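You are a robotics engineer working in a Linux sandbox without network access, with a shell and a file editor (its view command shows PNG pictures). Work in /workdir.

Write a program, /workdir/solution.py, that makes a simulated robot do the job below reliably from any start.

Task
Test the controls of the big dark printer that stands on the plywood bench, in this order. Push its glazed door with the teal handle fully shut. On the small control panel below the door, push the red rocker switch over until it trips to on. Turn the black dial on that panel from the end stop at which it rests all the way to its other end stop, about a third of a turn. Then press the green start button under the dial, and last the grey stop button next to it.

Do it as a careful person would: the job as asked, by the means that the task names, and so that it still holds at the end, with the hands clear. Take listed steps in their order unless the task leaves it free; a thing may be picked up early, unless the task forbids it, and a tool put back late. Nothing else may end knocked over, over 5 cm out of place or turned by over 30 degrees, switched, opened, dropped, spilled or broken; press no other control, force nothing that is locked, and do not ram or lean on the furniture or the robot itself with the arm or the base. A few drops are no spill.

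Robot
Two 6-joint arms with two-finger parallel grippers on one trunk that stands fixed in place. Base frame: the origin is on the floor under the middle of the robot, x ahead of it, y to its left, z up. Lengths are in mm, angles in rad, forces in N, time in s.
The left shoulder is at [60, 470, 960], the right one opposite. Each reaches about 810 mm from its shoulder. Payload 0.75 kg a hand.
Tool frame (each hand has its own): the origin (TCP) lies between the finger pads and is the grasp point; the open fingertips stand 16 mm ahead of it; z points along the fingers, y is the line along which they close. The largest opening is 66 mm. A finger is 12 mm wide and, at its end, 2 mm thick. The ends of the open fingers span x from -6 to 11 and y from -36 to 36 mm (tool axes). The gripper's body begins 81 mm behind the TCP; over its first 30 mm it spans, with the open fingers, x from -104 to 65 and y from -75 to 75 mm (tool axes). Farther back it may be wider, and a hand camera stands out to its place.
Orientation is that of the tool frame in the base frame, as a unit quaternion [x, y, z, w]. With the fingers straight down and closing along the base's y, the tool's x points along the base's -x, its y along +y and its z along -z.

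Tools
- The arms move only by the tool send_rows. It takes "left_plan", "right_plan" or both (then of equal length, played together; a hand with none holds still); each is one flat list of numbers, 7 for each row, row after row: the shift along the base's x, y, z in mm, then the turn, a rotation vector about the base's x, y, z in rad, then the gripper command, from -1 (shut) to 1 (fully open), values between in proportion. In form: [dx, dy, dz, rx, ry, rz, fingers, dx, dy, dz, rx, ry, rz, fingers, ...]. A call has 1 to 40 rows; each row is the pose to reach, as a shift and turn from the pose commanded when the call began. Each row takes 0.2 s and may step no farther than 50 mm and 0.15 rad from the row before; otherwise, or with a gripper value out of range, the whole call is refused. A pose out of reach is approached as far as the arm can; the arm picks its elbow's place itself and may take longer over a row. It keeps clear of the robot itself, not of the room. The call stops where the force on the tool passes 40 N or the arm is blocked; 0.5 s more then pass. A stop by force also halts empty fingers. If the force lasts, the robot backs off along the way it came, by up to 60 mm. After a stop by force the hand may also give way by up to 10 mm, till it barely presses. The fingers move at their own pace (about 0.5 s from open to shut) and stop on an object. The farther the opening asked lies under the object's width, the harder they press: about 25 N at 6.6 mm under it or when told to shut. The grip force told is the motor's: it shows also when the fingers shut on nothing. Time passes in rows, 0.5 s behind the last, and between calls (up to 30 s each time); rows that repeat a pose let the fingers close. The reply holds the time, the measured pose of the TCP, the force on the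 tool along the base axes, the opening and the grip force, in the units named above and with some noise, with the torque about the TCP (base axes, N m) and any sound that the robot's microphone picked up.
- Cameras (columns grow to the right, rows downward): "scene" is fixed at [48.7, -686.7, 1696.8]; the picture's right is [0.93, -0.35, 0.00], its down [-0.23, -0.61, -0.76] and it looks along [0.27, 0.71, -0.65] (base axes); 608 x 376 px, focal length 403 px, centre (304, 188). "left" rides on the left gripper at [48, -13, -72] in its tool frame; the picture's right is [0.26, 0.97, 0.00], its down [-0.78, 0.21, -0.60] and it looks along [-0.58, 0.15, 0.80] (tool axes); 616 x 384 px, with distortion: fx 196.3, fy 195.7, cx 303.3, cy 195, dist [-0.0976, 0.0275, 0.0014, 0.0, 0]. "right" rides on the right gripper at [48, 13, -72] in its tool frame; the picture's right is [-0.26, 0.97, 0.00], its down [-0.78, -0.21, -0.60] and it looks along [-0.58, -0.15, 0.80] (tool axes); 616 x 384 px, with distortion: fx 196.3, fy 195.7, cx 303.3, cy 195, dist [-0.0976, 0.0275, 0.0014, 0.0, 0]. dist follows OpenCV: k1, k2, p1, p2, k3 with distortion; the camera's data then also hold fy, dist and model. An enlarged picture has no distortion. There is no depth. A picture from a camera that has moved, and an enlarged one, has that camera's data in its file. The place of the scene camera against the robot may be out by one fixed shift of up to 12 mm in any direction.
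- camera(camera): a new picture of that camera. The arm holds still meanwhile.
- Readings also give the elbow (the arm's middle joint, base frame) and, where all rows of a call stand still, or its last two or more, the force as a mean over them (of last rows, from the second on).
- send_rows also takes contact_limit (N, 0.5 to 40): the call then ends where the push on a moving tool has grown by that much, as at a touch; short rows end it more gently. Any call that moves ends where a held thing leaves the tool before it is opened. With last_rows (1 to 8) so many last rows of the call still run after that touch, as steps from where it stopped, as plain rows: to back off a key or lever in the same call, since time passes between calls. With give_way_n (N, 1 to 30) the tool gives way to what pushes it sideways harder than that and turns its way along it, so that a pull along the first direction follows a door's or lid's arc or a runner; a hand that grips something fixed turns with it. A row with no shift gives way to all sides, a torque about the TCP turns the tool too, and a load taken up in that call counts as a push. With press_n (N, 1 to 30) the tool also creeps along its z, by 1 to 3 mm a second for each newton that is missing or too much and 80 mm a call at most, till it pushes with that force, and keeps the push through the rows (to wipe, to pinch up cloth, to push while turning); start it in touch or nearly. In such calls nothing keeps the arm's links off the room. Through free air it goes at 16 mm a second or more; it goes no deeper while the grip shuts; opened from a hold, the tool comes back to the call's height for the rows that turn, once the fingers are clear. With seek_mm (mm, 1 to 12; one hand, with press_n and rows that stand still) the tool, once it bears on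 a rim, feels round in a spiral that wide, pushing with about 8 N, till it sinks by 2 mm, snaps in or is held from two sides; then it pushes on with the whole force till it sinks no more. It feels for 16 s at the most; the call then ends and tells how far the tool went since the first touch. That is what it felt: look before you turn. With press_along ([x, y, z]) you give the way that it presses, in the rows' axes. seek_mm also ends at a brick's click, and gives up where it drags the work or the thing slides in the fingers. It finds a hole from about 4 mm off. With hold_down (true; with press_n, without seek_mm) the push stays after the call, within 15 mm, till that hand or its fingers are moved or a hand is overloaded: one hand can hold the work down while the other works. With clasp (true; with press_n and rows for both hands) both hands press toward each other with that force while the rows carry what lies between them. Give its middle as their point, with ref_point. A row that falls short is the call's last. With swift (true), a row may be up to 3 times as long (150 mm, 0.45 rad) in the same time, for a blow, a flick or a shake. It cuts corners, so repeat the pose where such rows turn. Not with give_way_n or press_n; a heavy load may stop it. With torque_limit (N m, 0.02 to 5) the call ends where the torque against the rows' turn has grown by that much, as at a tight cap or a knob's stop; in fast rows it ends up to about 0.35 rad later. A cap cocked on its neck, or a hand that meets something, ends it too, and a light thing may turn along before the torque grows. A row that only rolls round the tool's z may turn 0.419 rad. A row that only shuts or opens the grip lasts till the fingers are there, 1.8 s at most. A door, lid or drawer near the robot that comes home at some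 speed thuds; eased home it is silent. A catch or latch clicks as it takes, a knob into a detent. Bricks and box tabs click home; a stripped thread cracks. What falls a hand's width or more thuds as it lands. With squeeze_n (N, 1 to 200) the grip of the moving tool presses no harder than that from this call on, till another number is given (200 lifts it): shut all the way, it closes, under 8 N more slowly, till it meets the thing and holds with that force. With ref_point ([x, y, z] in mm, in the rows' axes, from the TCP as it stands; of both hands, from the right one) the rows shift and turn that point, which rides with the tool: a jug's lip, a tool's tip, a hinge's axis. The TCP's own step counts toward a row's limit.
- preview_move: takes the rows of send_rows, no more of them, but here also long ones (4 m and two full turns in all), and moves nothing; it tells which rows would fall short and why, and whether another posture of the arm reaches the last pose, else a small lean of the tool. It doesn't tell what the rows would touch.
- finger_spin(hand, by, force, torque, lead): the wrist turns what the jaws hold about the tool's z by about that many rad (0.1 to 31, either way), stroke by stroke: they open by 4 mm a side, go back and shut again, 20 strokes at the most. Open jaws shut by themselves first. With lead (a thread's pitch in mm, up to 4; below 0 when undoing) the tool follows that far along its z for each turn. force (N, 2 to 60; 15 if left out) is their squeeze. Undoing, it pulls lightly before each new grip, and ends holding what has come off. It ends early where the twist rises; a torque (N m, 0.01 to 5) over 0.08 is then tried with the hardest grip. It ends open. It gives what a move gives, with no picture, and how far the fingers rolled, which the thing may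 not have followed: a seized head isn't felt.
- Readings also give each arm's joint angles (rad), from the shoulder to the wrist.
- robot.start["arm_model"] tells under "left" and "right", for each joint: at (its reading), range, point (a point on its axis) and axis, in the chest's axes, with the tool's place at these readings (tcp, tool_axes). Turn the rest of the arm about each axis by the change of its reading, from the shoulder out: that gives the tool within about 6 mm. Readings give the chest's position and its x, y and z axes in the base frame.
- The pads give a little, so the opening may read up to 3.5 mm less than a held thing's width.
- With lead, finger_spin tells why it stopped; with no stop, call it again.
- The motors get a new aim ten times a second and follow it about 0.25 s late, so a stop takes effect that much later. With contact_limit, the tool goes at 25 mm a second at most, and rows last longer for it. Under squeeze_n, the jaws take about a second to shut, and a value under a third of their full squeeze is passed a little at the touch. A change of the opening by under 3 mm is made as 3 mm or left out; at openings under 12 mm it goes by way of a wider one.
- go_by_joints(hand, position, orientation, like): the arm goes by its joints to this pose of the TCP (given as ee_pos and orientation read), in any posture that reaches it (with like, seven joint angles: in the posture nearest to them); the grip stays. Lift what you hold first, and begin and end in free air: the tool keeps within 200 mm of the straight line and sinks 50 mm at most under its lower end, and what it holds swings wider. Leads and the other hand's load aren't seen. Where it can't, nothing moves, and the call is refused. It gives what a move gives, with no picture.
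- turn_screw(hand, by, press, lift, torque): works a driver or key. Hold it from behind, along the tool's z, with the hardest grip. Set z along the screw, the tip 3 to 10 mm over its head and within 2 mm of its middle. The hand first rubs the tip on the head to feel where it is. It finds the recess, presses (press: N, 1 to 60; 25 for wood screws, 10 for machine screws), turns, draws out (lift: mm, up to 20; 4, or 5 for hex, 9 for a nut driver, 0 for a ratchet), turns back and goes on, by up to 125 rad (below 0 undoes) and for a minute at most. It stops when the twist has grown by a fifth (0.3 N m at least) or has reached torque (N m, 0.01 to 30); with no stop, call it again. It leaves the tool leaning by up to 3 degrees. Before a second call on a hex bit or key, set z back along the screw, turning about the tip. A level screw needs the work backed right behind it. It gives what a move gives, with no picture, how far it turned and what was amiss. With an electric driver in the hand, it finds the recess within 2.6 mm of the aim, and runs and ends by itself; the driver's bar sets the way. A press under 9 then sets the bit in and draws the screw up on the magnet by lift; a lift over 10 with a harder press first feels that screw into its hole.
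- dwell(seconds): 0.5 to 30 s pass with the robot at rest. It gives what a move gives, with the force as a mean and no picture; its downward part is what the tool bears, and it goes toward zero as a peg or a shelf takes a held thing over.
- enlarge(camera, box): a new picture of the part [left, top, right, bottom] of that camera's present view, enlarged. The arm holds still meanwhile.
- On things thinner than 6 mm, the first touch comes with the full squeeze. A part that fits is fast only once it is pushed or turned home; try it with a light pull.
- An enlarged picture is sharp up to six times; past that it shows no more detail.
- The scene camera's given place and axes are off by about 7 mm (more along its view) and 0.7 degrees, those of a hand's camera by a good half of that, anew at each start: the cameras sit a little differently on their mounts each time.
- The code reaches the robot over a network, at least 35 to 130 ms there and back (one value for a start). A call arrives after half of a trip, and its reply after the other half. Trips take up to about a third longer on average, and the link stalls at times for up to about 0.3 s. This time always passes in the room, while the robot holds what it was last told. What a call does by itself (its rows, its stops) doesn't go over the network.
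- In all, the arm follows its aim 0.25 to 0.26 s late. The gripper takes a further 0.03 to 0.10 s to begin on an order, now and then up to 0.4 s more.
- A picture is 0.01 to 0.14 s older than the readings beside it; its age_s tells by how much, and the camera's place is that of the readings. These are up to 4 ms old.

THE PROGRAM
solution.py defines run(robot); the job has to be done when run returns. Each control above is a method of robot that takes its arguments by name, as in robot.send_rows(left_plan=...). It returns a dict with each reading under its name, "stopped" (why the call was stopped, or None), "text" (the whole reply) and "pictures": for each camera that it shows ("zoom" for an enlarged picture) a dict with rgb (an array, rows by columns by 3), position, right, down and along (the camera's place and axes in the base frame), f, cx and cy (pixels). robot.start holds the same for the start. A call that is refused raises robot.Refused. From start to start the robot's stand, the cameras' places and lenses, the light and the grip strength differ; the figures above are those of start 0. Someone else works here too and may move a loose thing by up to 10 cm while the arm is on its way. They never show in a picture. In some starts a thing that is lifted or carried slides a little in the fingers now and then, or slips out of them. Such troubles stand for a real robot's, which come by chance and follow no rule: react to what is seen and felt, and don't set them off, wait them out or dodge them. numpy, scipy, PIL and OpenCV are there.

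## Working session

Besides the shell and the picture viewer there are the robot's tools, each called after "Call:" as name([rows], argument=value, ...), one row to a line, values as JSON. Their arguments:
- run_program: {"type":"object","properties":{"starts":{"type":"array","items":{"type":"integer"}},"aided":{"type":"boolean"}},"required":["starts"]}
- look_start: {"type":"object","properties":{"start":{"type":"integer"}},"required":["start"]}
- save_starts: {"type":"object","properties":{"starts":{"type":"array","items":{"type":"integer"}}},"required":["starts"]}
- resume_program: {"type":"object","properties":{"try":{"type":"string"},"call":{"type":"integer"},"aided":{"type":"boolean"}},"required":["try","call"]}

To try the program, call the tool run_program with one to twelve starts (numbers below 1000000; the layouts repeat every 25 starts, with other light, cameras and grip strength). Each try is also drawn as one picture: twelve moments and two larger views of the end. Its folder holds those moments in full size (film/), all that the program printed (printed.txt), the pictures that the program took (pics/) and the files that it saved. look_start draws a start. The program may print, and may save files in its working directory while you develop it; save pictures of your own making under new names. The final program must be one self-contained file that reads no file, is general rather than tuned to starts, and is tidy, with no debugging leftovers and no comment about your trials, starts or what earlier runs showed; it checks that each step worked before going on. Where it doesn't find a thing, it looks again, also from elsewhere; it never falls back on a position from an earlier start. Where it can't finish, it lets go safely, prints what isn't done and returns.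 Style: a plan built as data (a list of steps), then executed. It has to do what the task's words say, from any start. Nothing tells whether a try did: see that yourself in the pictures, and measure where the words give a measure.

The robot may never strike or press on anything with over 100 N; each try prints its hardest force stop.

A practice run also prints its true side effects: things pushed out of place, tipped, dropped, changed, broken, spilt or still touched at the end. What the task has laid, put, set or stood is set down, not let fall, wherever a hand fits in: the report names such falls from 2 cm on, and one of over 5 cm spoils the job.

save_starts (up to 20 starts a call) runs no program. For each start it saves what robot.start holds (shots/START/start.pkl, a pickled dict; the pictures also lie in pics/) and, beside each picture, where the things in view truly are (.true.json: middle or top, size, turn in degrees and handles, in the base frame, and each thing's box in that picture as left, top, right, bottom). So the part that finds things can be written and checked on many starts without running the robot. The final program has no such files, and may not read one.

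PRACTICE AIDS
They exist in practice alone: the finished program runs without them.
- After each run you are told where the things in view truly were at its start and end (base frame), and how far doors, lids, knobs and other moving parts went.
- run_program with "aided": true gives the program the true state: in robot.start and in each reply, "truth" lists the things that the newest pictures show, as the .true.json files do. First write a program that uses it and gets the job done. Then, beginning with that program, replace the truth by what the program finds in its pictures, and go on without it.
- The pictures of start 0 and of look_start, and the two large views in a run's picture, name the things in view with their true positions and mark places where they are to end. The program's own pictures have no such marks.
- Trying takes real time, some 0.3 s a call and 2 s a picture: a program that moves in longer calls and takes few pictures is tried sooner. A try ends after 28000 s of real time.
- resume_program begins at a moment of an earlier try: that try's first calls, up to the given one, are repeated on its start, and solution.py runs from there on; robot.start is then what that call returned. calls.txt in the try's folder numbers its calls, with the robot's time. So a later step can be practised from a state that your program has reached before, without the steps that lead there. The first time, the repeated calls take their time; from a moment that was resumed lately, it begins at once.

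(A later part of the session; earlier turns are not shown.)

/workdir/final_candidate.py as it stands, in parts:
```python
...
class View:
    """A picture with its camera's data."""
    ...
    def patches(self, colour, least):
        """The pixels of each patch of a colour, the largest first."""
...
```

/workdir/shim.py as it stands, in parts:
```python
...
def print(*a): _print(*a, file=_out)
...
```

Call:
run_program(starts=[100,101,102,103,104,105,106,107,108,109,110,111])

```text
start 100: the program ran to its end; ended at 181 s after 143 calls; force stops 0; side effects: none; picture: runs/018_start100/film.png
truly, at the start (base frame, mm): bench printer door middle [439.0, 258.0, 1142.0], turned to 25.0 degrees (shut 0.0, open 120.0); bench printer file dial middle [501.0, 104.0, 846.0], turned to -60.0 degrees (shut -60.0, open 60.0); bench printer start button middle [502.0, 114.0, 820.0], slid to -0.0 (shut 0.0, open 2.0); bench printer stop button middle [502.0, 93.0, 820.0], slid to -0.0 (shut 0.0, open 2.0); lower left cabinet door middle [490.0, -468.0, 1094.0], turned to 0.0 degrees (shut 0.0, open 112.0); printer two door middle [540.0, -441.0, 1095.0], turned to 0.0 degrees (shut 0.0, open 88.0)
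truly, at the end (base frame, mm): bench printer door middle [530.0, 239.0, 1142.0], turned to 0.0 degrees (shut 0.0, open 120.0); bench printer power switch middle [504.0, 216.0, 834.0], turned to 12.0 degrees (shut -12.0, open 12.0); bench printer file dial middle [501.0, 104.0, 846.0], turned to 60.0 degrees (shut -60.0, open 60.0); bench printer start button middle [502.0, 114.0, 820.0], slid to -0.0 (shut 0.0, open 2.0); bench printer stop button middle [502.0, 93.0, 820.0], slid to -0.0 (shut 0.0, open 2.0); lower left cabinet door middle [490.0, -468.0, 1094.0], turned to 0.0 degrees (shut 0.0, open 112.0); printer two door middle [540.0, -441.0, 1095.0], turned to 0.0 degrees (shut 0.0, open 88.0); memory stick middle [523.0, 54.0, 851.0], turned 90.0 degrees
truly, parts that move: bench printer door turns from 0 (shut) to 120 (open) degrees: 25 at the start, 0 to 25 on the way, 0 at the end; bench printer file dial turns from -60 (shut) to 60 (open) degrees: -60 at the start, -60 to 60 on the way, 60 at the end; bench printer start button slides from 0 (shut) to 2 (open) mm: -0 at the start, -0 to 2 on the way, -0 at the end; bench printer stop button slides from 0 (shut) to 2 (open) mm: -0 at the start, -0 to 2 on the way, -0 at the end; lower left cabinet door turns from 0 (shut) to 112 (open) degrees: 0 at the start, 0 to 0 on the way, 0 at the end; printer two door turns from 0 (shut) to 88 (open) degrees: 0 at the start, 0 to 0 on the way, 0 at the end; bench printer power switch turns from -12 (shut) to 12 (open) degrees: -12 at the start, -12 to 12 on the way, 12 at the end; printer two print head slides from -216 (shut) to 26 (open) mm: 0 at the start, 0 to 0 on the way, 0 at the end
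All steps are done.

start 101: the program ran to its end; ended at 185 s after 146 calls; force stops 0; side effects: none; picture: runs/018_start101/film.png
truly, at the start (base frame, mm): bench printer door middle [389.0, 208.0, 1142.0], turned to 25.0 degrees (shut 0.0, open 120.0); bench printer power switch middle [453.0, 166.0, 832.0], turned to -12.0 degrees (shut -12.0, open 12.0); bench printer file dial middle [451.0, 54.0, 846.0], turned to -60.0 degrees (shut -60.0, open 60.0); bench printer stop button middle [452.0, 43.0, 820.0], slid to -0.0 (shut 0.0, open 2.0); lower left cabinet door middle [440.0, -518.0, 1094.0], turned to 0.0 degrees (shut 0.0, open 112.0); printer two door middle [490.0, -491.0, 1095.0], turned to 0.0 degrees (shut 0.0, open 88.0); printer two print head middle [635.0, -581.0, 1240.0], slid to 0.0 (shut -216.0, open 26.0); bench printer print head middle [590.0, 61.0, 1317.0], slid to 0.0 (shut -280.0, open 15.0); printer two heated bed middle [675.0, -473.0, 935.0], slid to -0.0 (shut -54.0, open 214.0)
truly, at the end (base frame, mm): bench printer door middle [480.0, 189.0, 1142.0], turned to 0.0 degrees (shut 0.0, open 120.0); bench printer power switch middle [454.0, 166.0, 834.0], turned to 12.0 degrees (shut -12.0, open 12.0); bench printer file dial middle [451.0, 54.0, 846.0], turned to 60.0 degrees (shut -60.0, open 60.0); bench printer start button middle [452.0, 64.0, 820.0], slid to -0.0 (shut 0.0, open 2.0); bench printer stop button middle [452.0, 43.0, 820.0], slid to -0.0 (shut 0.0, open 2.0); lower left cabinet door middle [440.0, -518.0, 1094.0], turned to 0.0 degrees (shut 0.0, open 112.0); printer two door middle [490.0, -491.0, 1095.0], turned to 0.0 degrees (shut 0.0, open 88.0); memory stick middle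 [473.0, 4.0, 851.0], turned 90.0 degrees; printer two print head middle [635.0, -581.0, 1240.0], slid to 0.0 (shut -216.0, open 26.0); printer two heated bed middle [675.0, -473.0, 935.0], slid to -0.0 (shut -54.0, open 214.0)
truly, parts that move: bench printer door turns from 0 (shut) to 120 (open) degrees: 25 at the start, 0 to 25 on the way, 0 at the end; bench printer power switch turns from -12 (shut) to 12 (open) degrees: -12 at the start, -12 to 12 on the way, 12 at the end; bench printer file dial turns from -60 (shut) to 60 (open) degrees: -60 at the start, -60 to 60 on the way, 60 at the end; bench printer stop button slides from 0 (shut) to 2 (open) mm: -0 at the start, -0 to 2 on the way, -0 at the end; lower left cabinet door turns from 0 (shut) to 112 (open) degrees: 0 at the start, 0 to 0 on the way, 0 at the end; printer two door turns from 0 (shut) to 88 (open) degrees: 0 at the start, 0 to 0 on the way, 0 at the end; printer two print head slides from -216 (shut) to 26 (open) mm: 0 at the start, 0 to 0 on the way, 0 at the end; bench printer print head slides from -280 (shut) to 15 (open) mm: 0 at the start, 0 to 0 on the way, 0 at the end
All steps are done.

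start 102: the program ran to its end; ended at 183 s after 139 calls; force stops 0; side effects: none; picture: runs/018_start102/film.png
truly, at the start (base frame, mm): bench printer door middle [489.0, 158.0, 1142.0], turned to 25.0 degrees (shut 0.0, open 120.0); bench printer power switch middle [553.0, 116.0, 832.0], turned to -12.0 degrees (shut -12.0, open 12.0); bench printer file dial middle [551.0, 4.0, 846.0], turned to -60.0 degrees (shut -60.0, open 60.0); bench printer start button middle [552.0, 14.0, 820.0], slid to -0.0 (shut 0.0, open 2.0); bench printer stop button middle [552.0, -7.0, 820.0], slid to -0.0 (shut 0.0, open 2.0); lower left cabinet door middle [540.0, -568.0, 1094.0], turned to 0.0 degrees (shut 0.0, open 112.0); printer two door middle [590.0, -541.0, 1095.0], turned to 0.0 degrees (shut 0.0, open 88.0)
truly, at the end (base frame, mm): bench printer door middle [580.0, 139.0, 1142.0], turned to 0.0 degrees (shut 0.0, open 120.0); bench printer power switch middle [554.0, 116.0, 834.0], turned to 12.0 degrees (shut -12.0, open 12.0); bench printer file dial middle [551.0, 4.0, 846.0], turned to 60.0 degrees (shut -60.0, open 60.0); bench printer start button middle [552.0, 14.0, 820.0], slid to -0.0 (shut 0.0, open 2.0); bench printer stop button middle [552.0, -7.0, 820.0], slid to -0.0 (shut 0.0, open 2.0); lower left cabinet door middle [540.0, -568.0, 1094.0], turned to 0.0 degrees (shut 0.0, open 112.0); printer two door middle [590.0, -541.0, 1095.0], turned to 0.0 degrees (shut 0.0, open 88.0); memory stick middle [572.0, -46.0, 851.0], turned 90.0 degrees
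truly, parts that move: bench printer door turns from 0 (shut) to 120 (open) degrees: 25 at the start, 0 to 25 on the way, 0 at the end; bench printer power switch turns from -12 (shut) to 12 (open) degrees: -12 at the start, -12 to 12 on the way, 12 at the end; bench printer file dial turns from -60 (shut) to 60 (open) degrees: -60 at the start, -60 to 60 on the way, 60 at the end; bench printer start button slides from 0 (shut) to 2 (open) mm: -0 at the start, -0 to 2 on the way, -0 at the end; bench printer stop button slides from 0 (shut) to 2 (open) mm: -0 at the start, -0 to 2 on the way, -0 at the end; lower left cabinet door turns from 0 (shut) to 112 (open) degrees: 0 at the start, 0 to 0 on the way, 0 at the end; printer two door turns from 0 (shut) to 88 (open) degrees: 0 at the start, 0 to 0 on the way, 0 at the end; bench printer print head slides from -280 (shut) to 15 (open) mm: 0 at the start, 0 to 0 on the way, 0 at the end
All steps are done.

start 103: the program ran to its end; ended at 178 s after 145 calls; force stops 0; side effects: none; picture: runs/018_start103/film.png
truly, at the start (base frame, mm): bench printer door middle [439.0, 258.0, 1142.0], turned to 25.0 degrees (shut 0.0, open 120.0); bench printer power switch middle [503.0, 216.0, 832.0], turned to -12.0 degrees (shut -12.0, open 12.0); bench printer file dial middle [501.0, 104.0, 846.0], turned to -60.0 degrees (shut -60.0, open 60.0); bench printer start button middle [502.0, 114.0, 820.0], slid to -0.0 (shut 0.0, open 2.0); bench printer stop button middle [502.0, 93.0, 820.0], slid to -0.0 (shut 0.0, open 2.0); lower left cabinet door middle [490.0, -468.0, 1094.0], turned to 0.0 degrees (shut 0.0, open 112.0); printer two door middle [540.0, -441.0, 1095.0], turned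 to 0.0 degrees (shut 0.0, open 88.0); printer two gantry middle [720.0, -436.0, 1220.0], slid to 0.0 (shut -70.0, open 210.0)
truly, at the end (base frame, mm): bench printer door middle [530.0, 239.0, 1142.0], turned to -0.0 degrees (shut 0.0, open 120.0); bench printer power switch middle [504.0, 216.0, 834.0], turned to 12.0 degrees (shut -12.0, open 12.0); bench printer file dial middle [501.0, 104.0, 846.0], turned to 60.0 degrees (shut -60.0, open 60.0); bench printer start button middle [502.0, 114.0, 820.0], slid to -0.0 (shut 0.0, open 2.0); bench printer stop button middle [502.0, 93.0, 820.0], slid to -0.0 (shut 0.0, open 2.0); lower left cabinet door middle [490.0, -468.0, 1094.0], turned to 0.0 degrees (shut 0.0, open 112.0); printer two door middle [540.0, -441.0, 1095.0], turned to 0.0 degrees (shut 0.0, open 88.0); memory stick middle [523.0, 54.0, 851.0], turned 90.0 degrees; printer two gantry middle [720.0, -436.0, 1220.0], slid to 0.0 (shut -70.0, open 210.0)
truly, parts that move: bench printer door turns from 0 (shut) to 120 (open) degrees: 25 at the start, -0 to 25 on the way, -0 at the end; bench printer power switch turns from -12 (shut) to 12 (open) degrees: -12 at the start, -12 to 12 on the way, 12 at the end; bench printer file dial turns from -60 (shut) to 60 (open) degrees: -60 at the start, -60 to 60 on the way, 60 at the end; bench printer start button slides from 0 (shut) to 2 (open) mm: -0 at the start, -0 to 2 on the way, -0 at the end; bench printer stop button slides from 0 (shut) to 2 (open) mm: -0 at the start, -0 to 2 on the way, -0 at the end; lower left cabinet door turns from 0 (shut) to 112 (open) degrees: 0 at the start, 0 to 0 on the way, 0 at the end; printer two door turns from 0 (shut) to 88 (open) degrees: 0 at the start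, 0 to 0 on the way, 0 at the end; printer two gantry slides from -70 (shut) to 210 (open) mm: 0 at the start, 0 to 0 on the way, 0 at the end
All steps are done.

start 104: the program ran to its end; ended at 170 s after 140 calls; force stops 0; side effects: none; picture: runs/018_start104/film.png
truly, at the start (base frame, mm): bench printer door middle [389.0, 208.0, 1142.0], turned to 25.0 degrees (shut 0.0, open 120.0); bench printer power switch middle [453.0, 166.0, 832.0], turned to -12.0 degrees (shut -12.0, open 12.0); bench printer file dial middle [451.0, 54.0, 846.0], turned to -60.0 degrees (shut -60.0, open 60.0); bench printer start button middle [452.0, 64.0, 820.0], slid to -0.0 (shut 0.0, open 2.0); bench printer stop button middle [452.0, 43.0, 820.0], slid to -0.0 (shut 0.0, open 2.0); lower left cabinet door middle [440.0, -518.0, 1094.0], turned to 0.0 degrees (shut 0.0, open 112.0); printer two door middle [490.0, -491.0, 1095.0], turned to 0.0 degrees (shut 0.0, open 88.0); printer two print head middle [635.0, -581.0, 1240.0], slid to 0.0 (shut -216.0, open 26.0); printer two heated bed middle [675.0, -473.0, 935.0], slid to -0.0 (shut -54.0, open 214.0)
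truly, at the end (base frame, mm): bench printer door middle [480.0, 189.0, 1142.0], turned to 0.0 degrees (shut 0.0, open 120.0); bench printer power switch middle [454.0, 166.0, 834.0], turned to 12.0 degrees (shut -12.0, open 12.0); bench printer file dial middle [451.0, 54.0, 846.0], turned to 60.0 degrees (shut -60.0, open 60.0); bench printer start button middle [452.0, 64.0, 820.0], slid to -0.0 (shut 0.0, open 2.0); bench printer stop button middle [452.0, 43.0, 820.0], slid to -0.0 (shut 0.0, open 2.0); lower left cabinet door middle [440.0, -518.0, 1094.0], turned to 0.0 degrees (shut 0.0, open 112.0); printer two door middle [490.0, -491.0, 1095.0], turned to 0.0 degrees (shut 0.0, open 88.0); memory stick middle [473.0, 4.0, 851.0], turned 90.0 degrees; printer two print head middle [635.0, -581.0, 1240.0], slid to 0.0 (shut -216.0, open 26.0); printer two heated bed middle [675.0, -473.0, 935.0], slid to -0.0 (shut -54.0, open 214.0)
truly, parts that move: bench printer door turns from 0 (shut) to 120 (open) degrees: 25 at the start, 0 to 25 on the way, 0 at the end; bench printer power switch turns from -12 (shut) to 12 (open) degrees: -12 at the start, -12 to 12 on the way, 12 at the end; bench printer file dial turns from -60 (shut) to 60 (open) degrees: -60 at the start, -60 to 60 on the way, 60 at the end; bench printer start button slides from 0 (shut) to 2 (open) mm: -0 at the start, -0 to 2 on the way, -0 at the end; bench printer stop button slides from 0 (shut) to 2 (open) mm: -0 at the start, -0 to 2 on the way, -0 at the end; lower left cabinet door turns from 0 (shut) to 112 (open) degrees: 0 at the start, 0 to 0 on the way, 0 at the end; printer two door turns from 0 (shut) to 88 (open) degrees: 0 at the start, 0 to 0 on the way, 0 at the end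; printer two print head slides from -216 (shut) to 26 (open) mm: 0 at the start, 0 to 0 on the way, 0 at the end
All steps are done.

start 105: the program ran to its end; ended at 179 s after 147 calls; force stops 0; side effects: none; picture: runs/018_start105/film.png
truly, at the start (base frame, mm): bench printer door middle [439.0, 158.0, 1142.0], turned to 25.0 degrees (shut 0.0, open 120.0); bench printer power switch middle [503.0, 116.0, 832.0], turned to -12.0 degrees (shut -12.0, open 12.0); bench printer file dial middle [501.0, 4.0, 846.0], turned to -60.0 degrees (shut -60.0, open 60.0); bench printer start button middle [502.0, 14.0, 820.0], slid to -0.0 (shut 0.0, open 2.0); bench printer stop button middle [502.0, -7.0, 820.0], slid to -0.0 (shut 0.0, open 2.0); lower left cabinet door middle [490.0, -568.0, 1094.0], turned to 0.0 degrees (shut 0.0, open 112.0); printer two door middle [540.0, -541.0, 1095.0], turned to 0.0 degrees (shut 0.0, open 88.0)
truly, at the end (base frame, mm): bench printer door middle [530.0, 139.0, 1142.0], turned to -0.0 degrees (shut 0.0, open 120.0); bench printer power switch middle [504.0, 116.0, 834.0], turned to 12.0 degrees (shut -12.0, open 12.0); bench printer file dial middle [501.0, 4.0, 846.0], turned to 60.0 degrees (shut -60.0, open 60.0); bench printer start button middle [502.0, 14.0, 820.0], slid to -0.0 (shut 0.0, open 2.0); bench printer stop button middle [502.0, -7.0, 820.0], slid to -0.0 (shut 0.0, open 2.0); lower left cabinet door middle [490.0, -568.0, 1094.0], turned to 0.0 degrees (shut 0.0, open 112.0); printer two door middle [540.0, -541.0, 1095.0], turned to 0.0 degrees (shut 0.0, open 88.0); memory stick middle [523.0, -46.0, 851.0], turned 90.0 degrees
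truly, parts that move: bench printer door turns from 0 (shut) to 120 (open) degrees: 25 at the start, 0 to 25 on the way, -0 at the end; bench printer power switch turns from -12 (shut) to 12 (open) degrees: -12 at the start, -12 to 12 on the way, 12 at the end; bench printer file dial turns from -60 (shut) to 60 (open) degrees: -60 at the start, -60 to 60 on the way, 60 at the end; bench printer start button slides from 0 (shut) to 2 (open) mm: -0 at the start, -0 to 2 on the way, -0 at the end; bench printer stop button slides from 0 (shut) to 2 (open) mm: -0 at the start, -0 to 2 on the way, -0 at the end; lower left cabinet door turns from 0 (shut) to 112 (open) degrees: 0 at the start, 0 to 0 on the way, 0 at the end; printer two door turns from 0 (shut) to 88 (open) degrees: 0 at the start, 0 to 0 on the way, 0 at the end; printer two print head slides from -216 (shut) to 26 (open) mm: 0 at the start, 0 to 0 on the way, 0 at the end
All steps are done.

start 106: the simulator could not run this start; take another

start 107: the program ran to its end; ended at 174 s after 143 calls; force stops 0; side effects: none; picture: runs/018_start107/film.png
truly, at the start (base frame, mm): bench printer door middle [389.0, 208.0, 1142.0], turned to 25.0 degrees (shut 0.0, open 120.0); bench printer power switch middle [453.0, 166.0, 832.0], turned to -12.0 degrees (shut -12.0, open 12.0); bench printer file dial middle [451.0, 54.0, 846.0], turned to -60.0 degrees (shut -60.0, open 60.0); bench printer start button middle [452.0, 64.0, 820.0], slid to -0.0 (shut 0.0, open 2.0); bench printer stop button middle [452.0, 43.0, 820.0], slid to -0.0 (shut 0.0, open 2.0); lower left cabinet door middle [440.0, -518.0, 1094.0], turned to 0.0 degrees (shut 0.0, open 112.0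); printer two door middle [490.0, -491.0, 1095.0], turned to 0.0 degrees (shut 0.0, open 88.0); printer two print head middle [635.0, -581.0, 1240.0], slid to 0.0 (shut -216.0, open 26.0); bench printer gantry middle [625.0, 193.0, 1297.0], slid to 0.0 (shut -35.0, open 325.0); printer two heated bed middle [675.0, -473.0, 935.0], slid to -0.0 (shut -54.0, open 214.0)
truly, at the end (base frame, mm): bench printer door middle [480.0, 189.0, 1142.0], turned to -0.0 degrees (shut 0.0, open 120.0); bench printer power switch middle [454.0, 166.0, 834.0], turned to 12.0 degrees (shut -12.0, open 12.0); bench printer file dial middle [451.0, 54.0, 846.0], turned to 60.0 degrees (shut -60.0, open 60.0); bench printer start button middle [452.0, 64.0, 820.0], slid to -0.0 (shut 0.0, open 2.0); bench printer stop button middle [452.0, 43.0, 820.0], slid to -0.0 (shut 0.0, open 2.0); lower left cabinet door middle [440.0, -518.0, 1094.0], turned to 0.0 degrees (shut 0.0, open 112.0); printer two door middle [490.0, -491.0, 1095.0], turned to 0.0 degrees (shut 0.0, open 88.0); memory stick middle [473.0, 4.0, 851.0], turned 90.0 degrees; printer two print head middle [635.0, -581.0, 1240.0], slid to 0.0 (shut -216.0, open 26.0); printer two heated bed middle [675.0, -473.0, 935.0], slid to -0.0 (shut -54.0, open 214.0)
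truly, parts that move: bench printer door turns from 0 (shut) to 120 (open) degrees: 25 at the start, -0 to 25 on the way, -0 at the end; bench printer power switch turns from -12 (shut) to 12 (open) degrees: -12 at the start, -12 to 12 on the way, 12 at the end; bench printer file dial turns from -60 (shut) to 60 (open) degrees: -60 at the start, -60 to 60 on the way, 60 at the end; bench printer start button slides from 0 (shut) to 2 (open) mm: -0 at the start, -0 to 2 on the way, -0 at the end; bench printer stop button slides from 0 (shut) to 2 (open) mm: -0 at the start, -0 to 2 on the way, -0 at the end; lower left cabinet door turns from 0 (shut) to 112 (open) degrees: 0 at the start, 0 to 0 on the way, 0 at the end; printer two door turns from 0 (shut) to 88 (open) degrees: 0 at the start, 0 to 0 on the way, 0 at the end; printer two print head slides from -216 (shut) to 26 (open) mm: 0 at the start, 0 to 0 on the way, 0 at the end
All steps are done.

start 108: the program ran to its end; ended at 178 s after 144 calls; force stops 0; side effects: none; picture: runs/018_start108/film.png
truly, at the start (base frame, mm): bench printer door middle [439.0, 158.0, 1142.0], turned to 25.0 degrees (shut 0.0, open 120.0); bench printer power switch middle [503.0, 116.0, 832.0], turned to -12.0 degrees (shut -12.0, open 12.0); bench printer file dial middle [501.0, 4.0, 846.0], turned to -60.0 degrees (shut -60.0, open 60.0); bench printer start button middle [502.0, 14.0, 820.0], slid to -0.0 (shut 0.0, open 2.0); bench printer stop button middle [502.0, -7.0, 820.0], slid to -0.0 (shut 0.0, open 2.0); lower left cabinet door middle [490.0, -568.0, 1094.0], turned to 0.0 degrees (shut 0.0, open 112.0); printer two door middle [540.0, -541.0, 1095.0], turned to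 0.0 degrees (shut 0.0, open 88.0); printer two print head middle [685.0, -631.0, 1240.0], slid to 0.0 (shut -216.0, open 26.0)
truly, at the end (base frame, mm): bench printer door middle [530.0, 139.0, 1142.0], turned to -0.0 degrees (shut 0.0, open 120.0); bench printer power switch middle [504.0, 116.0, 834.0], turned to 12.0 degrees (shut -12.0, open 12.0); bench printer file dial middle [501.0, 4.0, 846.0], turned to 60.0 degrees (shut -60.0, open 60.0); bench printer start button middle [502.0, 14.0, 820.0], slid to -0.0 (shut 0.0, open 2.0); bench printer stop button middle [502.0, -7.0, 820.0], slid to -0.0 (shut 0.0, open 2.0); lower left cabinet door middle [490.0, -568.0, 1094.0], turned to 0.0 degrees (shut 0.0, open 112.0); printer two door middle [540.0, -541.0, 1095.0], turned to 0.0 degrees (shut 0.0, open 88.0); memory stick middle [523.0, -46.0, 851.0], turned 90.0 degrees; printer two print head middle [685.0, -631.0, 1240.0], slid to 0.0 (shut -216.0, open 26.0)
truly, parts that move: bench printer door turns from 0 (shut) to 120 (open) degrees: 25 at the start, 0 to 25 on the way, -0 at the end; bench printer power switch turns from -12 (shut) to 12 (open) degrees: -12 at the start, -12 to 12 on the way, 12 at the end; bench printer file dial turns from -60 (shut) to 60 (open) degrees: -60 at the start, -60 to 60 on the way, 60 at the end; bench printer start button slides from 0 (shut) to 2 (open) mm: -0 at the start, -0 to 2 on the way, -0 at the end; bench printer stop button slides from 0 (shut) to 2 (open) mm: -0 at the start, -0 to 2 on the way, -0 at the end; lower left cabinet door turns from 0 (shut) to 112 (open) degrees: 0 at the start, 0 to 0 on the way, 0 at the end; printer two door turns from 0 (shut) to 88 (open) degrees: 0 at the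 start, 0 to 0 on the way, 0 at the end; printer two print head slides from -216 (shut) to 26 (open) mm: 0 at the start, 0 to 0 on the way, 0 at the end
All steps are done.

start 109: the program ran to its end; ended at 37 s after 26 calls; force stops 0; side effects: none; picture: runs/018_start109/film.png
truly, at the start (base frame, mm): bench printer door middle [439.0, 258.0, 1142.0], turned to 25.0 degrees (shut 0.0, open 120.0); bench printer file dial middle [501.0, 104.0, 846.0], turned to -60.0 degrees (shut -60.0, open 60.0); bench printer stop button middle [502.0, 93.0, 820.0], slid to -0.0 (shut 0.0, open 2.0); lower left cabinet door middle [490.0, -468.0, 1094.0], turned to 0.0 degrees (shut 0.0, open 112.0); printer two door middle [540.0, -441.0, 1095.0], turned to 0.0 degrees (shut 0.0, open 88.0)
truly, at the end (base frame, mm): bench printer door middle [439.0, 258.0, 1142.0], turned to 25.0 degrees (shut 0.0, open 120.0); bench printer power switch middle [503.0, 216.0, 832.0], turned to -12.0 degrees (shut -12.0, open 12.0); bench printer file dial middle [501.0, 104.0, 846.0], turned to -60.0 degrees (shut -60.0, open 60.0); bench printer start button middle [502.0, 114.0, 820.0], slid to -0.0 (shut 0.0, open 2.0); bench printer stop button middle [502.0, 93.0, 820.0], slid to -0.0 (shut 0.0, open 2.0); lower left cabinet door middle [490.0, -468.0, 1094.0], turned to 0.0 degrees (shut 0.0, open 112.0); printer two door middle [540.0, -441.0, 1095.0], turned to 0.0 degrees (shut 0.0, open 88.0); memory stick middle [523.0, 54.0, 851.0], turned 90.0 degrees
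truly, parts that move: bench printer door turns from 0 (shut) to 120 (open) degrees: 25 at the start, 25 to 25 on the way, 25 at the end; bench printer file dial turns from -60 (shut) to 60 (open) degrees: -60 at the start, -60 to -60 on the way, -60 at the end; bench printer stop button slides from 0 (shut) to 2 (open) mm: -0 at the start, -0 to -0 on the way, -0 at the end; lower left cabinet door turns from 0 (shut) to 112 (open) degrees: 0 at the start, 0 to 0 on the way, 0 at the end; printer two door turns from 0 (shut) to 88 (open) degrees: 0 at the start, 0 to 0 on the way, 0 at the end; bench printer start button slides from 0 (shut) to 2 (open) mm: -0 at the start, -0 to -0 on the way, -0 at the end; bench printer power switch turns from -12 (shut) to 12 (open) degrees: -12 at the start, -12 to -12 on the way, -12 at the end
Could not find the control panel: it is not in view.
Could not find the control panel: it is not in view.
Could not find the control panel: it is not in view.
Not done: find the control panel; push the door shut; go down to the panel; switch the power on; turn the dial to its other end stop; press the start button; press the stop button; check that switch and dial have stayed

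start 110: the program ran to its end; ended at 182 s after 145 calls; force stops 0; side effects: none; picture: runs/018_start110/film.png
truly, at the start (base frame, mm): bench printer door middle [389.0, 208.0, 1142.0], turned to 25.0 degrees (shut 0.0, open 120.0); bench printer power switch middle [453.0, 166.0, 832.0], turned to -12.0 degrees (shut -12.0, open 12.0); bench printer file dial middle [451.0, 54.0, 846.0], turned to -60.0 degrees (shut -60.0, open 60.0); bench printer start button middle [452.0, 64.0, 820.0], slid to -0.0 (shut 0.0, open 2.0); bench printer stop button middle [452.0, 43.0, 820.0], slid to -0.0 (shut 0.0, open 2.0); lower left cabinet door middle [440.0, -518.0, 1094.0], turned to 0.0 degrees (shut 0.0, open 112.0); printer two door middle [490.0, -491.0, 1095.0], turned to 0.0 degrees (shut 0.0, open 88.0); printer two print head middle [635.0, -581.0, 1240.0], slid to 0.0 (shut -216.0, open 26.0); printer two heated bed middle [675.0, -473.0, 935.0], slid to -0.0 (shut -54.0, open 214.0)
truly, at the end (base frame, mm): bench printer door middle [480.0, 189.0, 1142.0], turned to 0.0 degrees (shut 0.0, open 120.0); bench printer power switch middle [454.0, 166.0, 834.0], turned to 12.0 degrees (shut -12.0, open 12.0); bench printer file dial middle [451.0, 54.0, 846.0], turned to 60.0 degrees (shut -60.0, open 60.0); bench printer start button middle [452.0, 64.0, 820.0], slid to -0.0 (shut 0.0, open 2.0); bench printer stop button middle [452.0, 43.0, 820.0], slid to -0.0 (shut 0.0, open 2.0); lower left cabinet door middle [440.0, -518.0, 1094.0], turned to 0.0 degrees (shut 0.0, open 112.0); printer two door middle [490.0, -491.0, 1095.0], turned to 0.0 degrees (shut 0.0, open 88.0); memory stick middle [473.0, 4.0, 851.0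], turned 90.0 degrees; printer two print head middle [635.0, -581.0, 1240.0], slid to 0.0 (shut -216.0, open 26.0); printer two heated bed middle [675.0, -473.0, 935.0], slid to -0.0 (shut -54.0, open 214.0)
truly, parts that move: bench printer door turns from 0 (shut) to 120 (open) degrees: 25 at the start, 0 to 25 on the way, 0 at the end; bench printer power switch turns from -12 (shut) to 12 (open) degrees: -12 at the start, -12 to 12 on the way, 12 at the end; bench printer file dial turns from -60 (shut) to 60 (open) degrees: -60 at the start, -60 to 60 on the way, 60 at the end; bench printer start button slides from 0 (shut) to 2 (open) mm: -0 at the start, -0 to 2 on the way, -0 at the end; bench printer stop button slides from 0 (shut) to 2 (open) mm: -0 at the start, -0 to 2 on the way, -0 at the end; lower left cabinet door turns from 0 (shut) to 112 (open) degrees: 0 at the start, 0 to 0 on the way, 0 at the end; printer two door turns from 0 (shut) to 88 (open) degrees: 0 at the start, 0 to 0 on the way, 0 at the end; printer two print head slides from -216 (shut) to 26 (open) mm: 0 at the start, 0 to 0 on the way, 0 at the end
All steps are done.

start 111: the program ran to its end; ended at 186 s after 144 calls; force stops 1, the hardest at 58 N; side effects: none; picture: runs/018_start111/film.png
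truly, at the start (base frame, mm): bench printer door middle [439.0, 208.0, 1142.0], turned to 25.0 degrees (shut 0.0, open 120.0); bench printer power switch middle [503.0, 166.0, 832.0], turned to -12.0 degrees (shut -12.0, open 12.0); bench printer file dial middle [501.0, 54.0, 846.0], turned to -60.0 degrees (shut -60.0, open 60.0); bench printer start button middle [502.0, 64.0, 820.0], slid to -0.0 (shut 0.0, open 2.0); bench printer stop button middle [502.0, 43.0, 820.0], slid to -0.0 (shut 0.0, open 2.0); lower left cabinet door middle [490.0, -518.0, 1094.0], turned to 0.0 degrees (shut 0.0, open 112.0); printer two door middle [540.0, -491.0, 1095.0], turned to 0.0 degrees (shut 0.0, open 88.0); printer two print head middle [685.0, -581.0, 1240.0], slid to 0.0 (shut -216.0, open 26.0)
truly, at the end (base frame, mm): bench printer door middle [530.0, 189.0, 1142.0], turned to -0.0 degrees (shut 0.0, open 120.0); bench printer power switch middle [504.0, 166.0, 834.0], turned to 12.0 degrees (shut -12.0, open 12.0); bench printer file dial middle [501.0, 54.0, 846.0], turned to 60.0 degrees (shut -60.0, open 60.0); bench printer start button middle [502.0, 64.0, 820.0], slid to -0.0 (shut 0.0, open 2.0); bench printer stop button middle [502.0, 43.0, 820.0], slid to -0.0 (shut 0.0, open 2.0); lower left cabinet door middle [490.0, -518.0, 1094.0], turned to 0.0 degrees (shut 0.0, open 112.0); printer two door middle [540.0, -491.0, 1095.0], turned to 0.0 degrees (shut 0.0, open 88.0); memory stick middle [523.0, 4.0, 851.0], turned 90.0 degrees; printer two print head middle [685.0, -581.0, 1240.0], slid to 0.0 (shut -216.0, open 26.0)
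truly, parts that move: bench printer door turns from 0 (shut) to 120 (open) degrees: 25 at the start, 0 to 25 on the way, -0 at the end; bench printer power switch turns from -12 (shut) to 12 (open) degrees: -12 at the start, -12 to 12 on the way, 12 at the end; bench printer file dial turns from -60 (shut) to 60 (open) degrees: -60 at the start, -60 to 60 on the way, 60 at the end; bench printer start button slides from 0 (shut) to 2 (open) mm: -0 at the start, -0 to 2 on the way, -0 at the end; bench printer stop button slides from 0 (shut) to 2 (open) mm: -0 at the start, -0 to 2 on the way, -0 at the end; lower left cabinet door turns from 0 (shut) to 112 (open) degrees: 0 at the start, 0 to 0 on the way, 0 at the end; printer two door turns from 0 (shut) to 88 (open) degrees: 0 at the start, 0 to 0 on the way, 0 at the end; printer two print head slides from -216 (shut) to 26 (open) mm: 0 at the start, 0 to 0 on the way, 0 at the end
All steps are done.
```

```bash
cd /workdir && ls runs/018_start109/pics | head -40; cat runs/018_start109/calls.txt | cut -c1-200; cat mont.py; grep -n -i "stop" runs/018_start111/calls.txt | cut -c1-400; head -5 runs/018_start111/calls.txt | cut -c1-300
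```

```text
000_left.json
000_left.png
000_right.json
000_right.png
000_scene.json
000_scene.png
005_zoom.json
005_zoom.png
008_zoom.json
008_zoom.png
010_zoom.json
010_zoom.png
012_zoom.json
012_zoom.png
015_zoom.json
015_zoom.png
017_zoom.json
017_zoom.png
019_zoom.json
019_zoom.png
022_zoom.json
022_zoom.png
024_zoom.json
024_zoom.png
026_zoom.json
026_zoom.png
029_zoom.json
029_zoom.png
1 4.6 s send_rows
2 8.8 s send_rows
3 13.0 s send_rows
4 13.1 s enlarge
5 14.8 s send_rows
6 14.9 s enlarge
7 17.0 s send_rows
8 17.1 s enlarge
9 18.8 s send_rows
10 18.9 s enlarge
11 21.6 s send_rows
12 21.7 s enlarge
13 23.6 s send_rows
14 23.7 s enlarge
15 25.4 s send_rows
16 25.5 s enlarge
17 28.2 s send_rows
18 28.3 s enlarge
19 30.2 s send_rows
20 30.3 s enlarge
21 32.0 s send_rows
22 32.1 s enlarge
23 34.8 s send_rows
24 34.9 s enlarge
25 36.0 s send_rows
26 37.0 s send_rows
import sys,numpy as np
from PIL import Image
def mont(files,out,cols=2,scale=1.0,gamma=1.0):
    ims=[Image.open(f).convert('RGB') if isinstance(f,str) else Image.fromarray(f) for f in files]
    ims=[i.resize((int(i.width*scale),int(i.height*scale)),Image.BICUBIC) for i in ims]
    w=max(i.width for i in ims); h=max(i.height for i in ims)
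    rows=(len(ims)+cols-1)//cols
    o=Image.new('RGB',(w*cols,h*rows))
    for k,i in enumerate(ims): o.paste(i,(w*(k%cols),h*(k//cols)))
    if gamma!=1: o=Image.fromarray((255*(np.array(o)/255.)**gamma).astype('uint8'))
    o.save(out)
if __name__=='__main__':
    mont(sys.argv[4:],sys.argv[1],int(sys.argv[2]),1.0,float(sys.argv[3]))
1 2.8 s send_rows
2 6.9 s send_rows
3 11.1 s send_rows
4 11.2 s enlarge
5 12.9 s send_rows
```

```bash
cd /workdir && P=runs/018_start109/pics; python mont.py v/s109.png 2 1 $P/008_zoom.png $P/010_zoom.png $P/012_zoom.png $P/015_zoom.png $P/005_zoom.png $P/000_left.png; cat $P/010_zoom.json; cat runs/018_start111/calls.txt | awk '{printf "%s:%s:%s ", $1,$2,substr($4,1,1)}'
```

```text
{"position": [170.2, 184.5, 1119.5], "right": [0.0164, -0.9709, 0.2387], "down": [-0.892, -0.1221, -0.4351], "along": [0.4517, -0.2058, -0.8681], "f": 256.4, "cx": 301.7, "cy": 279.5, "age_s": 0.072}1:2.8:s 2:6.9:s 3:11.1:s 4:11.2:e 5:12.9:s 6:13.1:e 7:15.2:s 8:15.3:e 9:18.0:s 10:18.1:e 11:18.3:e 12:21.0:s 13:21.1:e 14:23.6:s 15:29.8:s 16:30.8:s 17:31.8:s 18:32.9:s 19:33.9:s 20:34.9:s 21:36.0:s 22:37.0:s 23:38.0:s 24:39.0:s 25:40.1:s 26:41.1:s 27:42.1:s 28:43.2:s 29:44.2:s 30:45.2:s 31:46.3:s 32:47.3:s 33:48.3:s 34:49.4:s 35:50.4:s 36:51.4:s 37:52.4:s 38:53.5:s 39:54.5:s 40:55.7:s 41:57.4:s 42:59.6:s 43:62.2:s 44:62.4:e 45:63.7:s 46:64.7:s 47:65.8:s 48:67.2:s 49:69.2:s 50:70.5:s 51:70.6:e 52:72.2:s 53:73.4:s 54:74.5:s 55:75.5:s 56:76.5:s 57:77.5:s 58:78.6:s 59:79.6:s 60:80.6:s 61:81.7:s 62:82.7:s 63:83.7:s 64:84.8:s 65:85.8:s 66:86.8:s 67:87.8:s 68:89.0:s 69:90.0:s 70:91.0:s 71:92.0:s 72:93.0:s 73:94.4:s 74:96.5:s 75:97.7:s 76:97.8:e 77:101.5:s 78:102.8:s 79:103.8:s 80:104.8:s 81:105.8:s 82:106.9:s 83:107.9:s 84:108.9:s 85:110.6:s 86:119.4:s 87:121.0:s 88:122.1:s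 89:123.5:s 90:126.9:s 91:128.2:s 92:128.3:e 93:129.8:s 94:131.1:s 95:131.2:e 96:132.7:s 97:133.9:s 98:134.9:s 99:135.9:s 100:137.0:s 101:138.0:s 102:139.0:s 103:140.1:s 104:141.1:s 105:142.1:s 106:143.2:s 107:144.2:s 108:145.2:s 109:146.3:s 110:147.3:s 111:148.3:s 112:149.4:s 113:150.4:s 114:151.8:s 115:153.1:s 116:154.3:s 117:154.4:e 118:156.0:s 119:157.3:s 120:158.3:s 121:159.3:s 122:160.4:s 123:161.4:s 124:162.4:s 125:163.5:s 126:164.5:s 127:165.6:s 128:166.6:s 129:167.6:s 130:168.7:s 131:169.7:s 132:170.7:s 133:171.8:s 134:172.8:s 135:173.8:s 136:174.8:s 137:176.2:s 138:177.5:s 139:178.7:s 140:178.8:e 141:180.1:s 142:181.6:s 143:183.6:s 144:185.6:s 
```

View /workdir/v/s109.png

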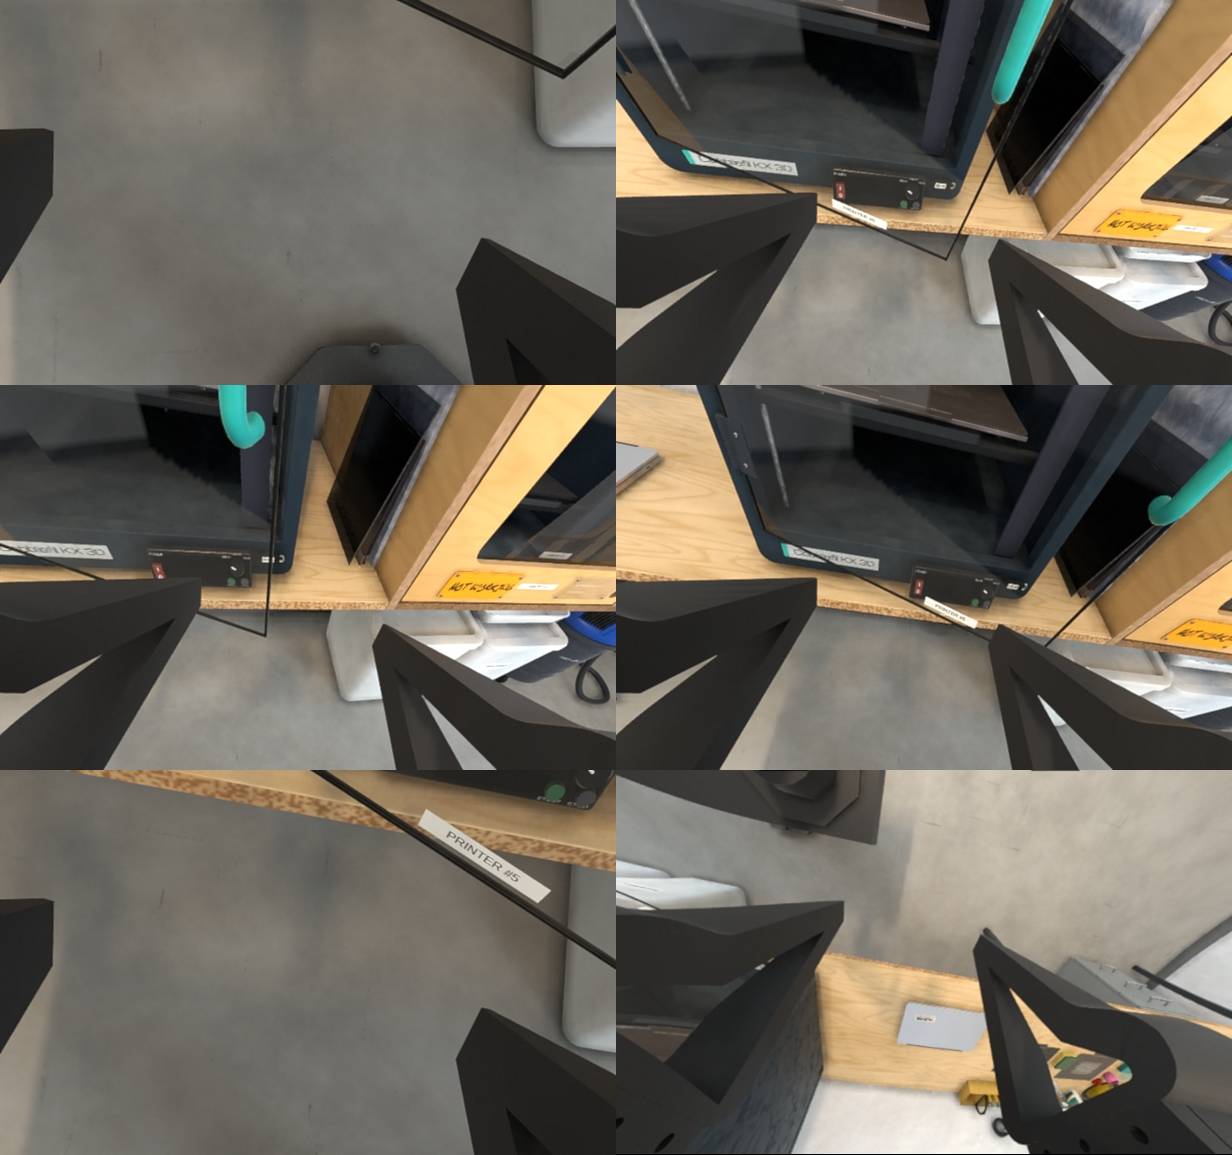

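```bash
cd /workdir && cat > c109.py <<'E'
import json, numpy as np
from PIL import Image
import final_candidate as S
def load(p):
    d=json.load(open(p+'.json')); d['rgb']=np.array(Image.open(p+'.png').convert('RGB')); return d
for n in ('010','012','015'):
    v=S.View(load(f'runs/018_start109/pics/{n}_zoom'))
    print(n,[(len(p),p.mean(0).round()) for p in v.patches('red',3)][:8],'|',[(len(p),p.mean(0).round()) for p in v.patches('green',2)][:8])
v=S.View(load('runs/018_start109/pics/010_zoom'))
import cv2
b=cv2.GaussianBlur(v.rgb.astype(np.float32),(0,0),0.8)
print(b[182:200:2,222:228].round().astype(int).reshape(9,-1))
print(b[201:210,285:291].round().astype(int).reshape(9,-1))
E
python c109.py
```

```text
010 [] | [(517, array([397.,  46.])), (22, array([288., 203.]))]
012 [] | [(15, array([231., 196.]))]
015 [] | [(766, array([585.,  93.])), (58, array([537., 133.])), (19, array([596., 103.])), (17, array([359., 217.])), (9, array([576., 122.])), (2, array([568., 128.]))]
[[ 85  54  47  84  53  46  83  53  45  81  52  45  77  52  45  70  50  44]
 [126  77  68 128  78  68 128  79  68 125  77  67 118  74  65 103  66  58]
 [139  86  76 156 104  93 164 112 102 149  97  87 134  83  74 117  74  66]
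 [144  93  83 175 126 116 188 140 131 162 112 103 137  86  77 120  76  68]
 [137  84  74 149  96  86 156 102  92 145  91  81 134  81  70 124  78  68]
 [132  82  72 141  89  78 146  93  82 142  89  78 135  82  71 126  78  67]
 [150 108  98 182 140 131 195 154 144 186 143 133 161 115 105 134  89  78]
 [138 101  92 169 132 123 188 152 143 187 149 140 163 121 112 134  91  82]
 [ 88  65  58  96  71  64 104  78  70 107  79  71 105  75  67 100  70  63]]
[[ 65  82  64  73  95  73  75  99  77  73  97  75  68  88  69  58  73  58]
 [ 74  97  75  79 108  82  80 111  84  79 110  84  77 104  81  69  90  71]
 [ 77 102  78  79 111  83  78 113  84  78 113  84  79 111  85  75  99  78]
 [ 76 102  78  78 110  82  77 112  83  77 112  83  79 110  84  75 100  78]
 [ 76  97  76  80 107  82  80 110  83  80 110  84  81 107  83  73  93  74]
 [ 78  91  73  83 102  81  84 105  83  85 106  84  85 102  83  72  84  69]
 [ 80  83  68  84  91  74  85  94  76  89  97  80  89  95  80  76  80  67]
 [ 87  80  63  88  83  65  88  84  67  89  86  69  89  85  70  81  76  63]
 [104  88  67 103  88  67 101  87  67  99  86  67  98  85  66  94  81  64]]
```

```bash
cd /workdir && cat vis.py mot.py shim.py > solution.py
```

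```text
(no output)
```

Call:
run_program(starts=[111], aided=true)

```text
start 111: the program ran to its end; ended at 187 s after 145 calls; force stops 0; side effects: none; picture: runs/019_start111/film.png
truly, at the start (base frame, mm): bench printer door middle [439.0, 208.0, 1142.0], turned to 25.0 degrees (shut 0.0, open 120.0); bench printer power switch middle [503.0, 166.0, 832.0], turned to -12.0 degrees (shut -12.0, open 12.0); bench printer file dial middle [501.0, 54.0, 846.0], turned to -60.0 degrees (shut -60.0, open 60.0); bench printer start button middle [502.0, 64.0, 820.0], slid to -0.0 (shut 0.0, open 2.0); bench printer stop button middle [502.0, 43.0, 820.0], slid to -0.0 (shut 0.0, open 2.0); lower left cabinet door middle [490.0, -518.0, 1094.0], turned to 0.0 degrees (shut 0.0, open 112.0); printer two door middle [540.0, -491.0, 1095.0], turned to 0.0 degrees (shut 0.0, open 88.0); printer two print head middle [685.0, -581.0, 1240.0], slid to 0.0 (shut -216.0, open 26.0)
truly, at the end (base frame, mm): bench printer door middle [530.0, 189.0, 1142.0], turned to -0.0 degrees (shut 0.0, open 120.0); bench printer power switch middle [504.0, 166.0, 834.0], turned to 12.0 degrees (shut -12.0, open 12.0); bench printer file dial middle [501.0, 54.0, 846.0], turned to 60.0 degrees (shut -60.0, open 60.0); bench printer start button middle [502.0, 64.0, 820.0], slid to 0.1 (shut 0.0, open 2.0); bench printer stop button middle [502.0, 43.0, 820.0], slid to -0.0 (shut 0.0, open 2.0); lower left cabinet door middle [490.0, -518.0, 1094.0], turned to 0.0 degrees (shut 0.0, open 112.0); printer two door middle [540.0, -491.0, 1095.0], turned to 0.0 degrees (shut 0.0, open 88.0); memory stick middle [523.0, 4.0, 851.0], turned 90.0 degrees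; printer two print head middle [685.0, -581.0, 1240.0], slid to 0.0 (shut -216.0, open 26.0)
truly, parts that move: bench printer door turns from 0 (shut) to 120 (open) degrees: 25 at the start, 0 to 25 on the way, -0 at the end; bench printer power switch turns from -12 (shut) to 12 (open) degrees: -12 at the start, -12 to 12 on the way, 12 at the end; bench printer file dial turns from -60 (shut) to 60 (open) degrees: -60 at the start, -60 to 60 on the way, 60 at the end; bench printer start button slides from 0 (shut) to 2 (open) mm: -0 at the start, -0 to 2 on the way, 0.1 at the end; bench printer stop button slides from 0 (shut) to 2 (open) mm: -0 at the start, -0 to 2 on the way, -0 at the end; lower left cabinet door turns from 0 (shut) to 112 (open) degrees: 0 at the start, 0 to 0 on the way, 0 at the end; printer two door turns from 0 (shut) to 88 (open) degrees: 0 at the start, 0 to 0 on the way, 0 at the end; printer two print head slides from -216 (shut) to 26 (open) mm: 0 at the start, 0 to 0 on the way, 0 at the end
All steps are done.
```

```bash
cd /workdir && d=$(ls -d runs/*_start111 | tail -1); awk '/STEP switch/,/STEP turn the/' $d/debug.txt | cut -c1-260; grep stopped $d/debug.txt | cut -c1-250
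```

```text
STEP switch the power on
  #49 t 69.3 x 406 tip [-110.    -8.4   85.3] Fp [12.1 -9.8 -7.7] Tz -0.01 w 0.0 24.4 j6 -0.377  
  #50 t 70.5 x 426 tip [-111.7  -13.    63.5] Fp [-10.    5.    8.7] Tz -0.05 w 0.0 24.7 j6 -0.363  
  #51 truth {'door': -0.0, 'power switch': -12.0, 'file dial': -60.0, 'start button': -0.0, 'stop button': -0.0}
  fit True [0.44 0.07 0.41 0.05 0.12 0.09 0.11 0.13 0.16] 111111111
SEEN yaw 0.37 origin [508.3   53.55 841.86] lean [ 3.53 -0.65 -0.45] rocker -11.0 dial -60.1
  #52 t 72.1 x 414 tip [-111.2    4.5   82.1] Fp [ 10.8  -9.4 -10. ] Tz -0.03 w 0.0 24.8 j6 -0.415  
  #53 t 73.3 x 432 tip [-112.1   -0.    62. ] Fp [-10.4   3.8   9.6] Tz -0.05 w 0.0 24.8 j6 -0.417  
  #54 t 74.3 x 448 tip [-111.9   -0.1   45.4] Fp [-10.2   4.3   9.6] Tz -0.02 w 0.0 24.1 j6 -0.419  
  #55 t 75.4 x 457 tip [-111.4   -1.8   35. ] Fp [-9.9  3.6  9.6] Tz -0.09 w 0.0 24.0 j6 -0.421  
  #56 t 76.4 x 466 tip [-112.    -2.    25.9] Fp [-10.    3.9  11. ] Tz -0.10 w 0.0 24.8 j6 -0.421  
  #57 t 77.4 x 472 tip [-111.8   -2.    19.7] Fp [-10.6   4.3  10.6] Tz -0.03 w 0.0 25.1 j6 -0.424  
  #58 t 78.5 x 476 tip [-111.1   -2.1   15.2] Fp [-10.5   4.3  10. ] Tz -0.05 w 0.0 25.0 j6 -0.429  
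  #59 t 79.5 x 477 tip [-111.4   -2.3   14.1] Fp [-10.    4.2  11.6] Tz -0.08 w 0.0 25.1 j6 -0.429  
  #60 t 80.5 x 478 tip [-111.5   -2.5   13.4] Fp [-8.9  5.1 11.1] Tz -0.01 w 0.0 24.2 j6 -0.429  
  #61 t 81.6 x 479 tip [-111.4   -3.1   12.3] Fp [-10.3   4.3  10. ] Tz -0.09 w 0.0 24.1 j6 -0.429  
  #62 t 82.6 x 479 tip [-110.4   -2.6   11.6] Fp [-10.1   3.7  10.7] Tz -0.06 w 0.0 24.9 j6 -0.431  
  #63 t 83.6 x 481 tip [-110.7   -2.9    9.9] Fp [-9.9  3.1 10.9] Tz -0.08 w 0.0 25.0 j6 -0.431  
  #64 t 84.6 x 481 tip [-110.6   -2.8    9.7] Fp [-10.8   5.2  13.4] Tz 0.01 w 0.0 24.8 j6 -0.431  
  #65 t 85.7 x 481 tip [-110.6   -2.7    9.5] Fp [-12.3   5.1  16.9] Tz 0.03 w 0.0 24.9 j6 -0.431  
  #66 t 86.7 x 481 tip [-110.4   -2.7    9.5] Fp [-14.1   5.   20.2] Tz 0.04 w 0.0 25.2 j6 -0.431  
  #67 t 87.8 x 484 tip [-110.6   -1.2    7.2] Fp [-11.9   5.4  17.6] Tz 0.02 w 0.0 24.3 j6 -0.431  
  #68 t 88.8 x 485 tip [-110.1   -0.5    6.3] Fp [-13.5   5.2  19.9] Tz -0.03 w 0.0 24.6 j6 -0.433 click 
  #69 t 89.8 x 485 tip [-110.1   -0.5    6.3] Fp [-13.9   6.5  21.1] Tz 0.07 w 0.0 24.2 j6 -0.433  
  #70 t 90.9 x 485 tip [-110.1   -0.6    6.1] Fp [-17.3   8.   26.5] Tz 0.06 w 0.0 25.0 j6 -0.435  
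  #71 t 91.9 x 485 tip [-110.1   -0.6    6.1] Fp [-16.6   7.8  27.5] Tz 0.12 w 0.0 24.4 j6 -0.436  
PUSH True
  #72 t 93.1 x 484 tip [-111.7   -0.9    7.1] Fp [  7.3  -9.4 -10.4] Tz 0.03 w 0.0 24.4 j6 -0.443  
  #73 t 94.5 x 438 tip [-110.4    2.4   56.1] Fp [ 11.6  -8.2 -10.9] Tz 0.06 w 0.0 24.6 j6 -0.44  
  #74 t 96.6 x 410 tip [-2.3 -1.6 84.4] Fp [-16.    4.3   6. ] Tz 0.02 w 0.0 24.8 j6 -0.67  
  #75 t 97.8 x 428 tip [ -1.7 -17.6  61.4] Fp [-14.5   3.5   9.1] Tz -0.09 w 0.0 24.7 j6 -0.681  
  #76 truth {'door': -0.0, 'power switch': 12.0, 'file dial': -60.0, 'start button': -0.0, 'stop button': -0.0}
  fit True [0.07 0.05 0.06 0.1  0.17 0.05 0.05 0.04 0.1 ] 111111111
SEEN yaw 0.26 origin [507.92  52.89 842.77] lean [ 3.81 -0.54 -0.12] rocker 12.1 dial -59.8
STEP done; lag [ 4.79  4.08 -3.89] [-0.63 -1.1   0.03] slack [-0.55 16.04  7.65] [-1.75 -0.58  0.38]
STEP turn the dial to its other end stop
```

```bash
cd /workdir && cat > solution.py <<'E'
def run(robot):
    s = robot.start
    print({k: v for k, v in s.items() if k.startswith('left_') or k in ('time', 'heard', 'stopped')})
    print([(t['name'], t.get('now')) for t in s.get('truth') or [] if 'switch' in t['name']])
E
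cp runs/018_start111/printed.txt /dev/stdout; ls runs/018_start111
```

```text
calls.txt
film
film.png
pics
printed.txt
solution.py
```

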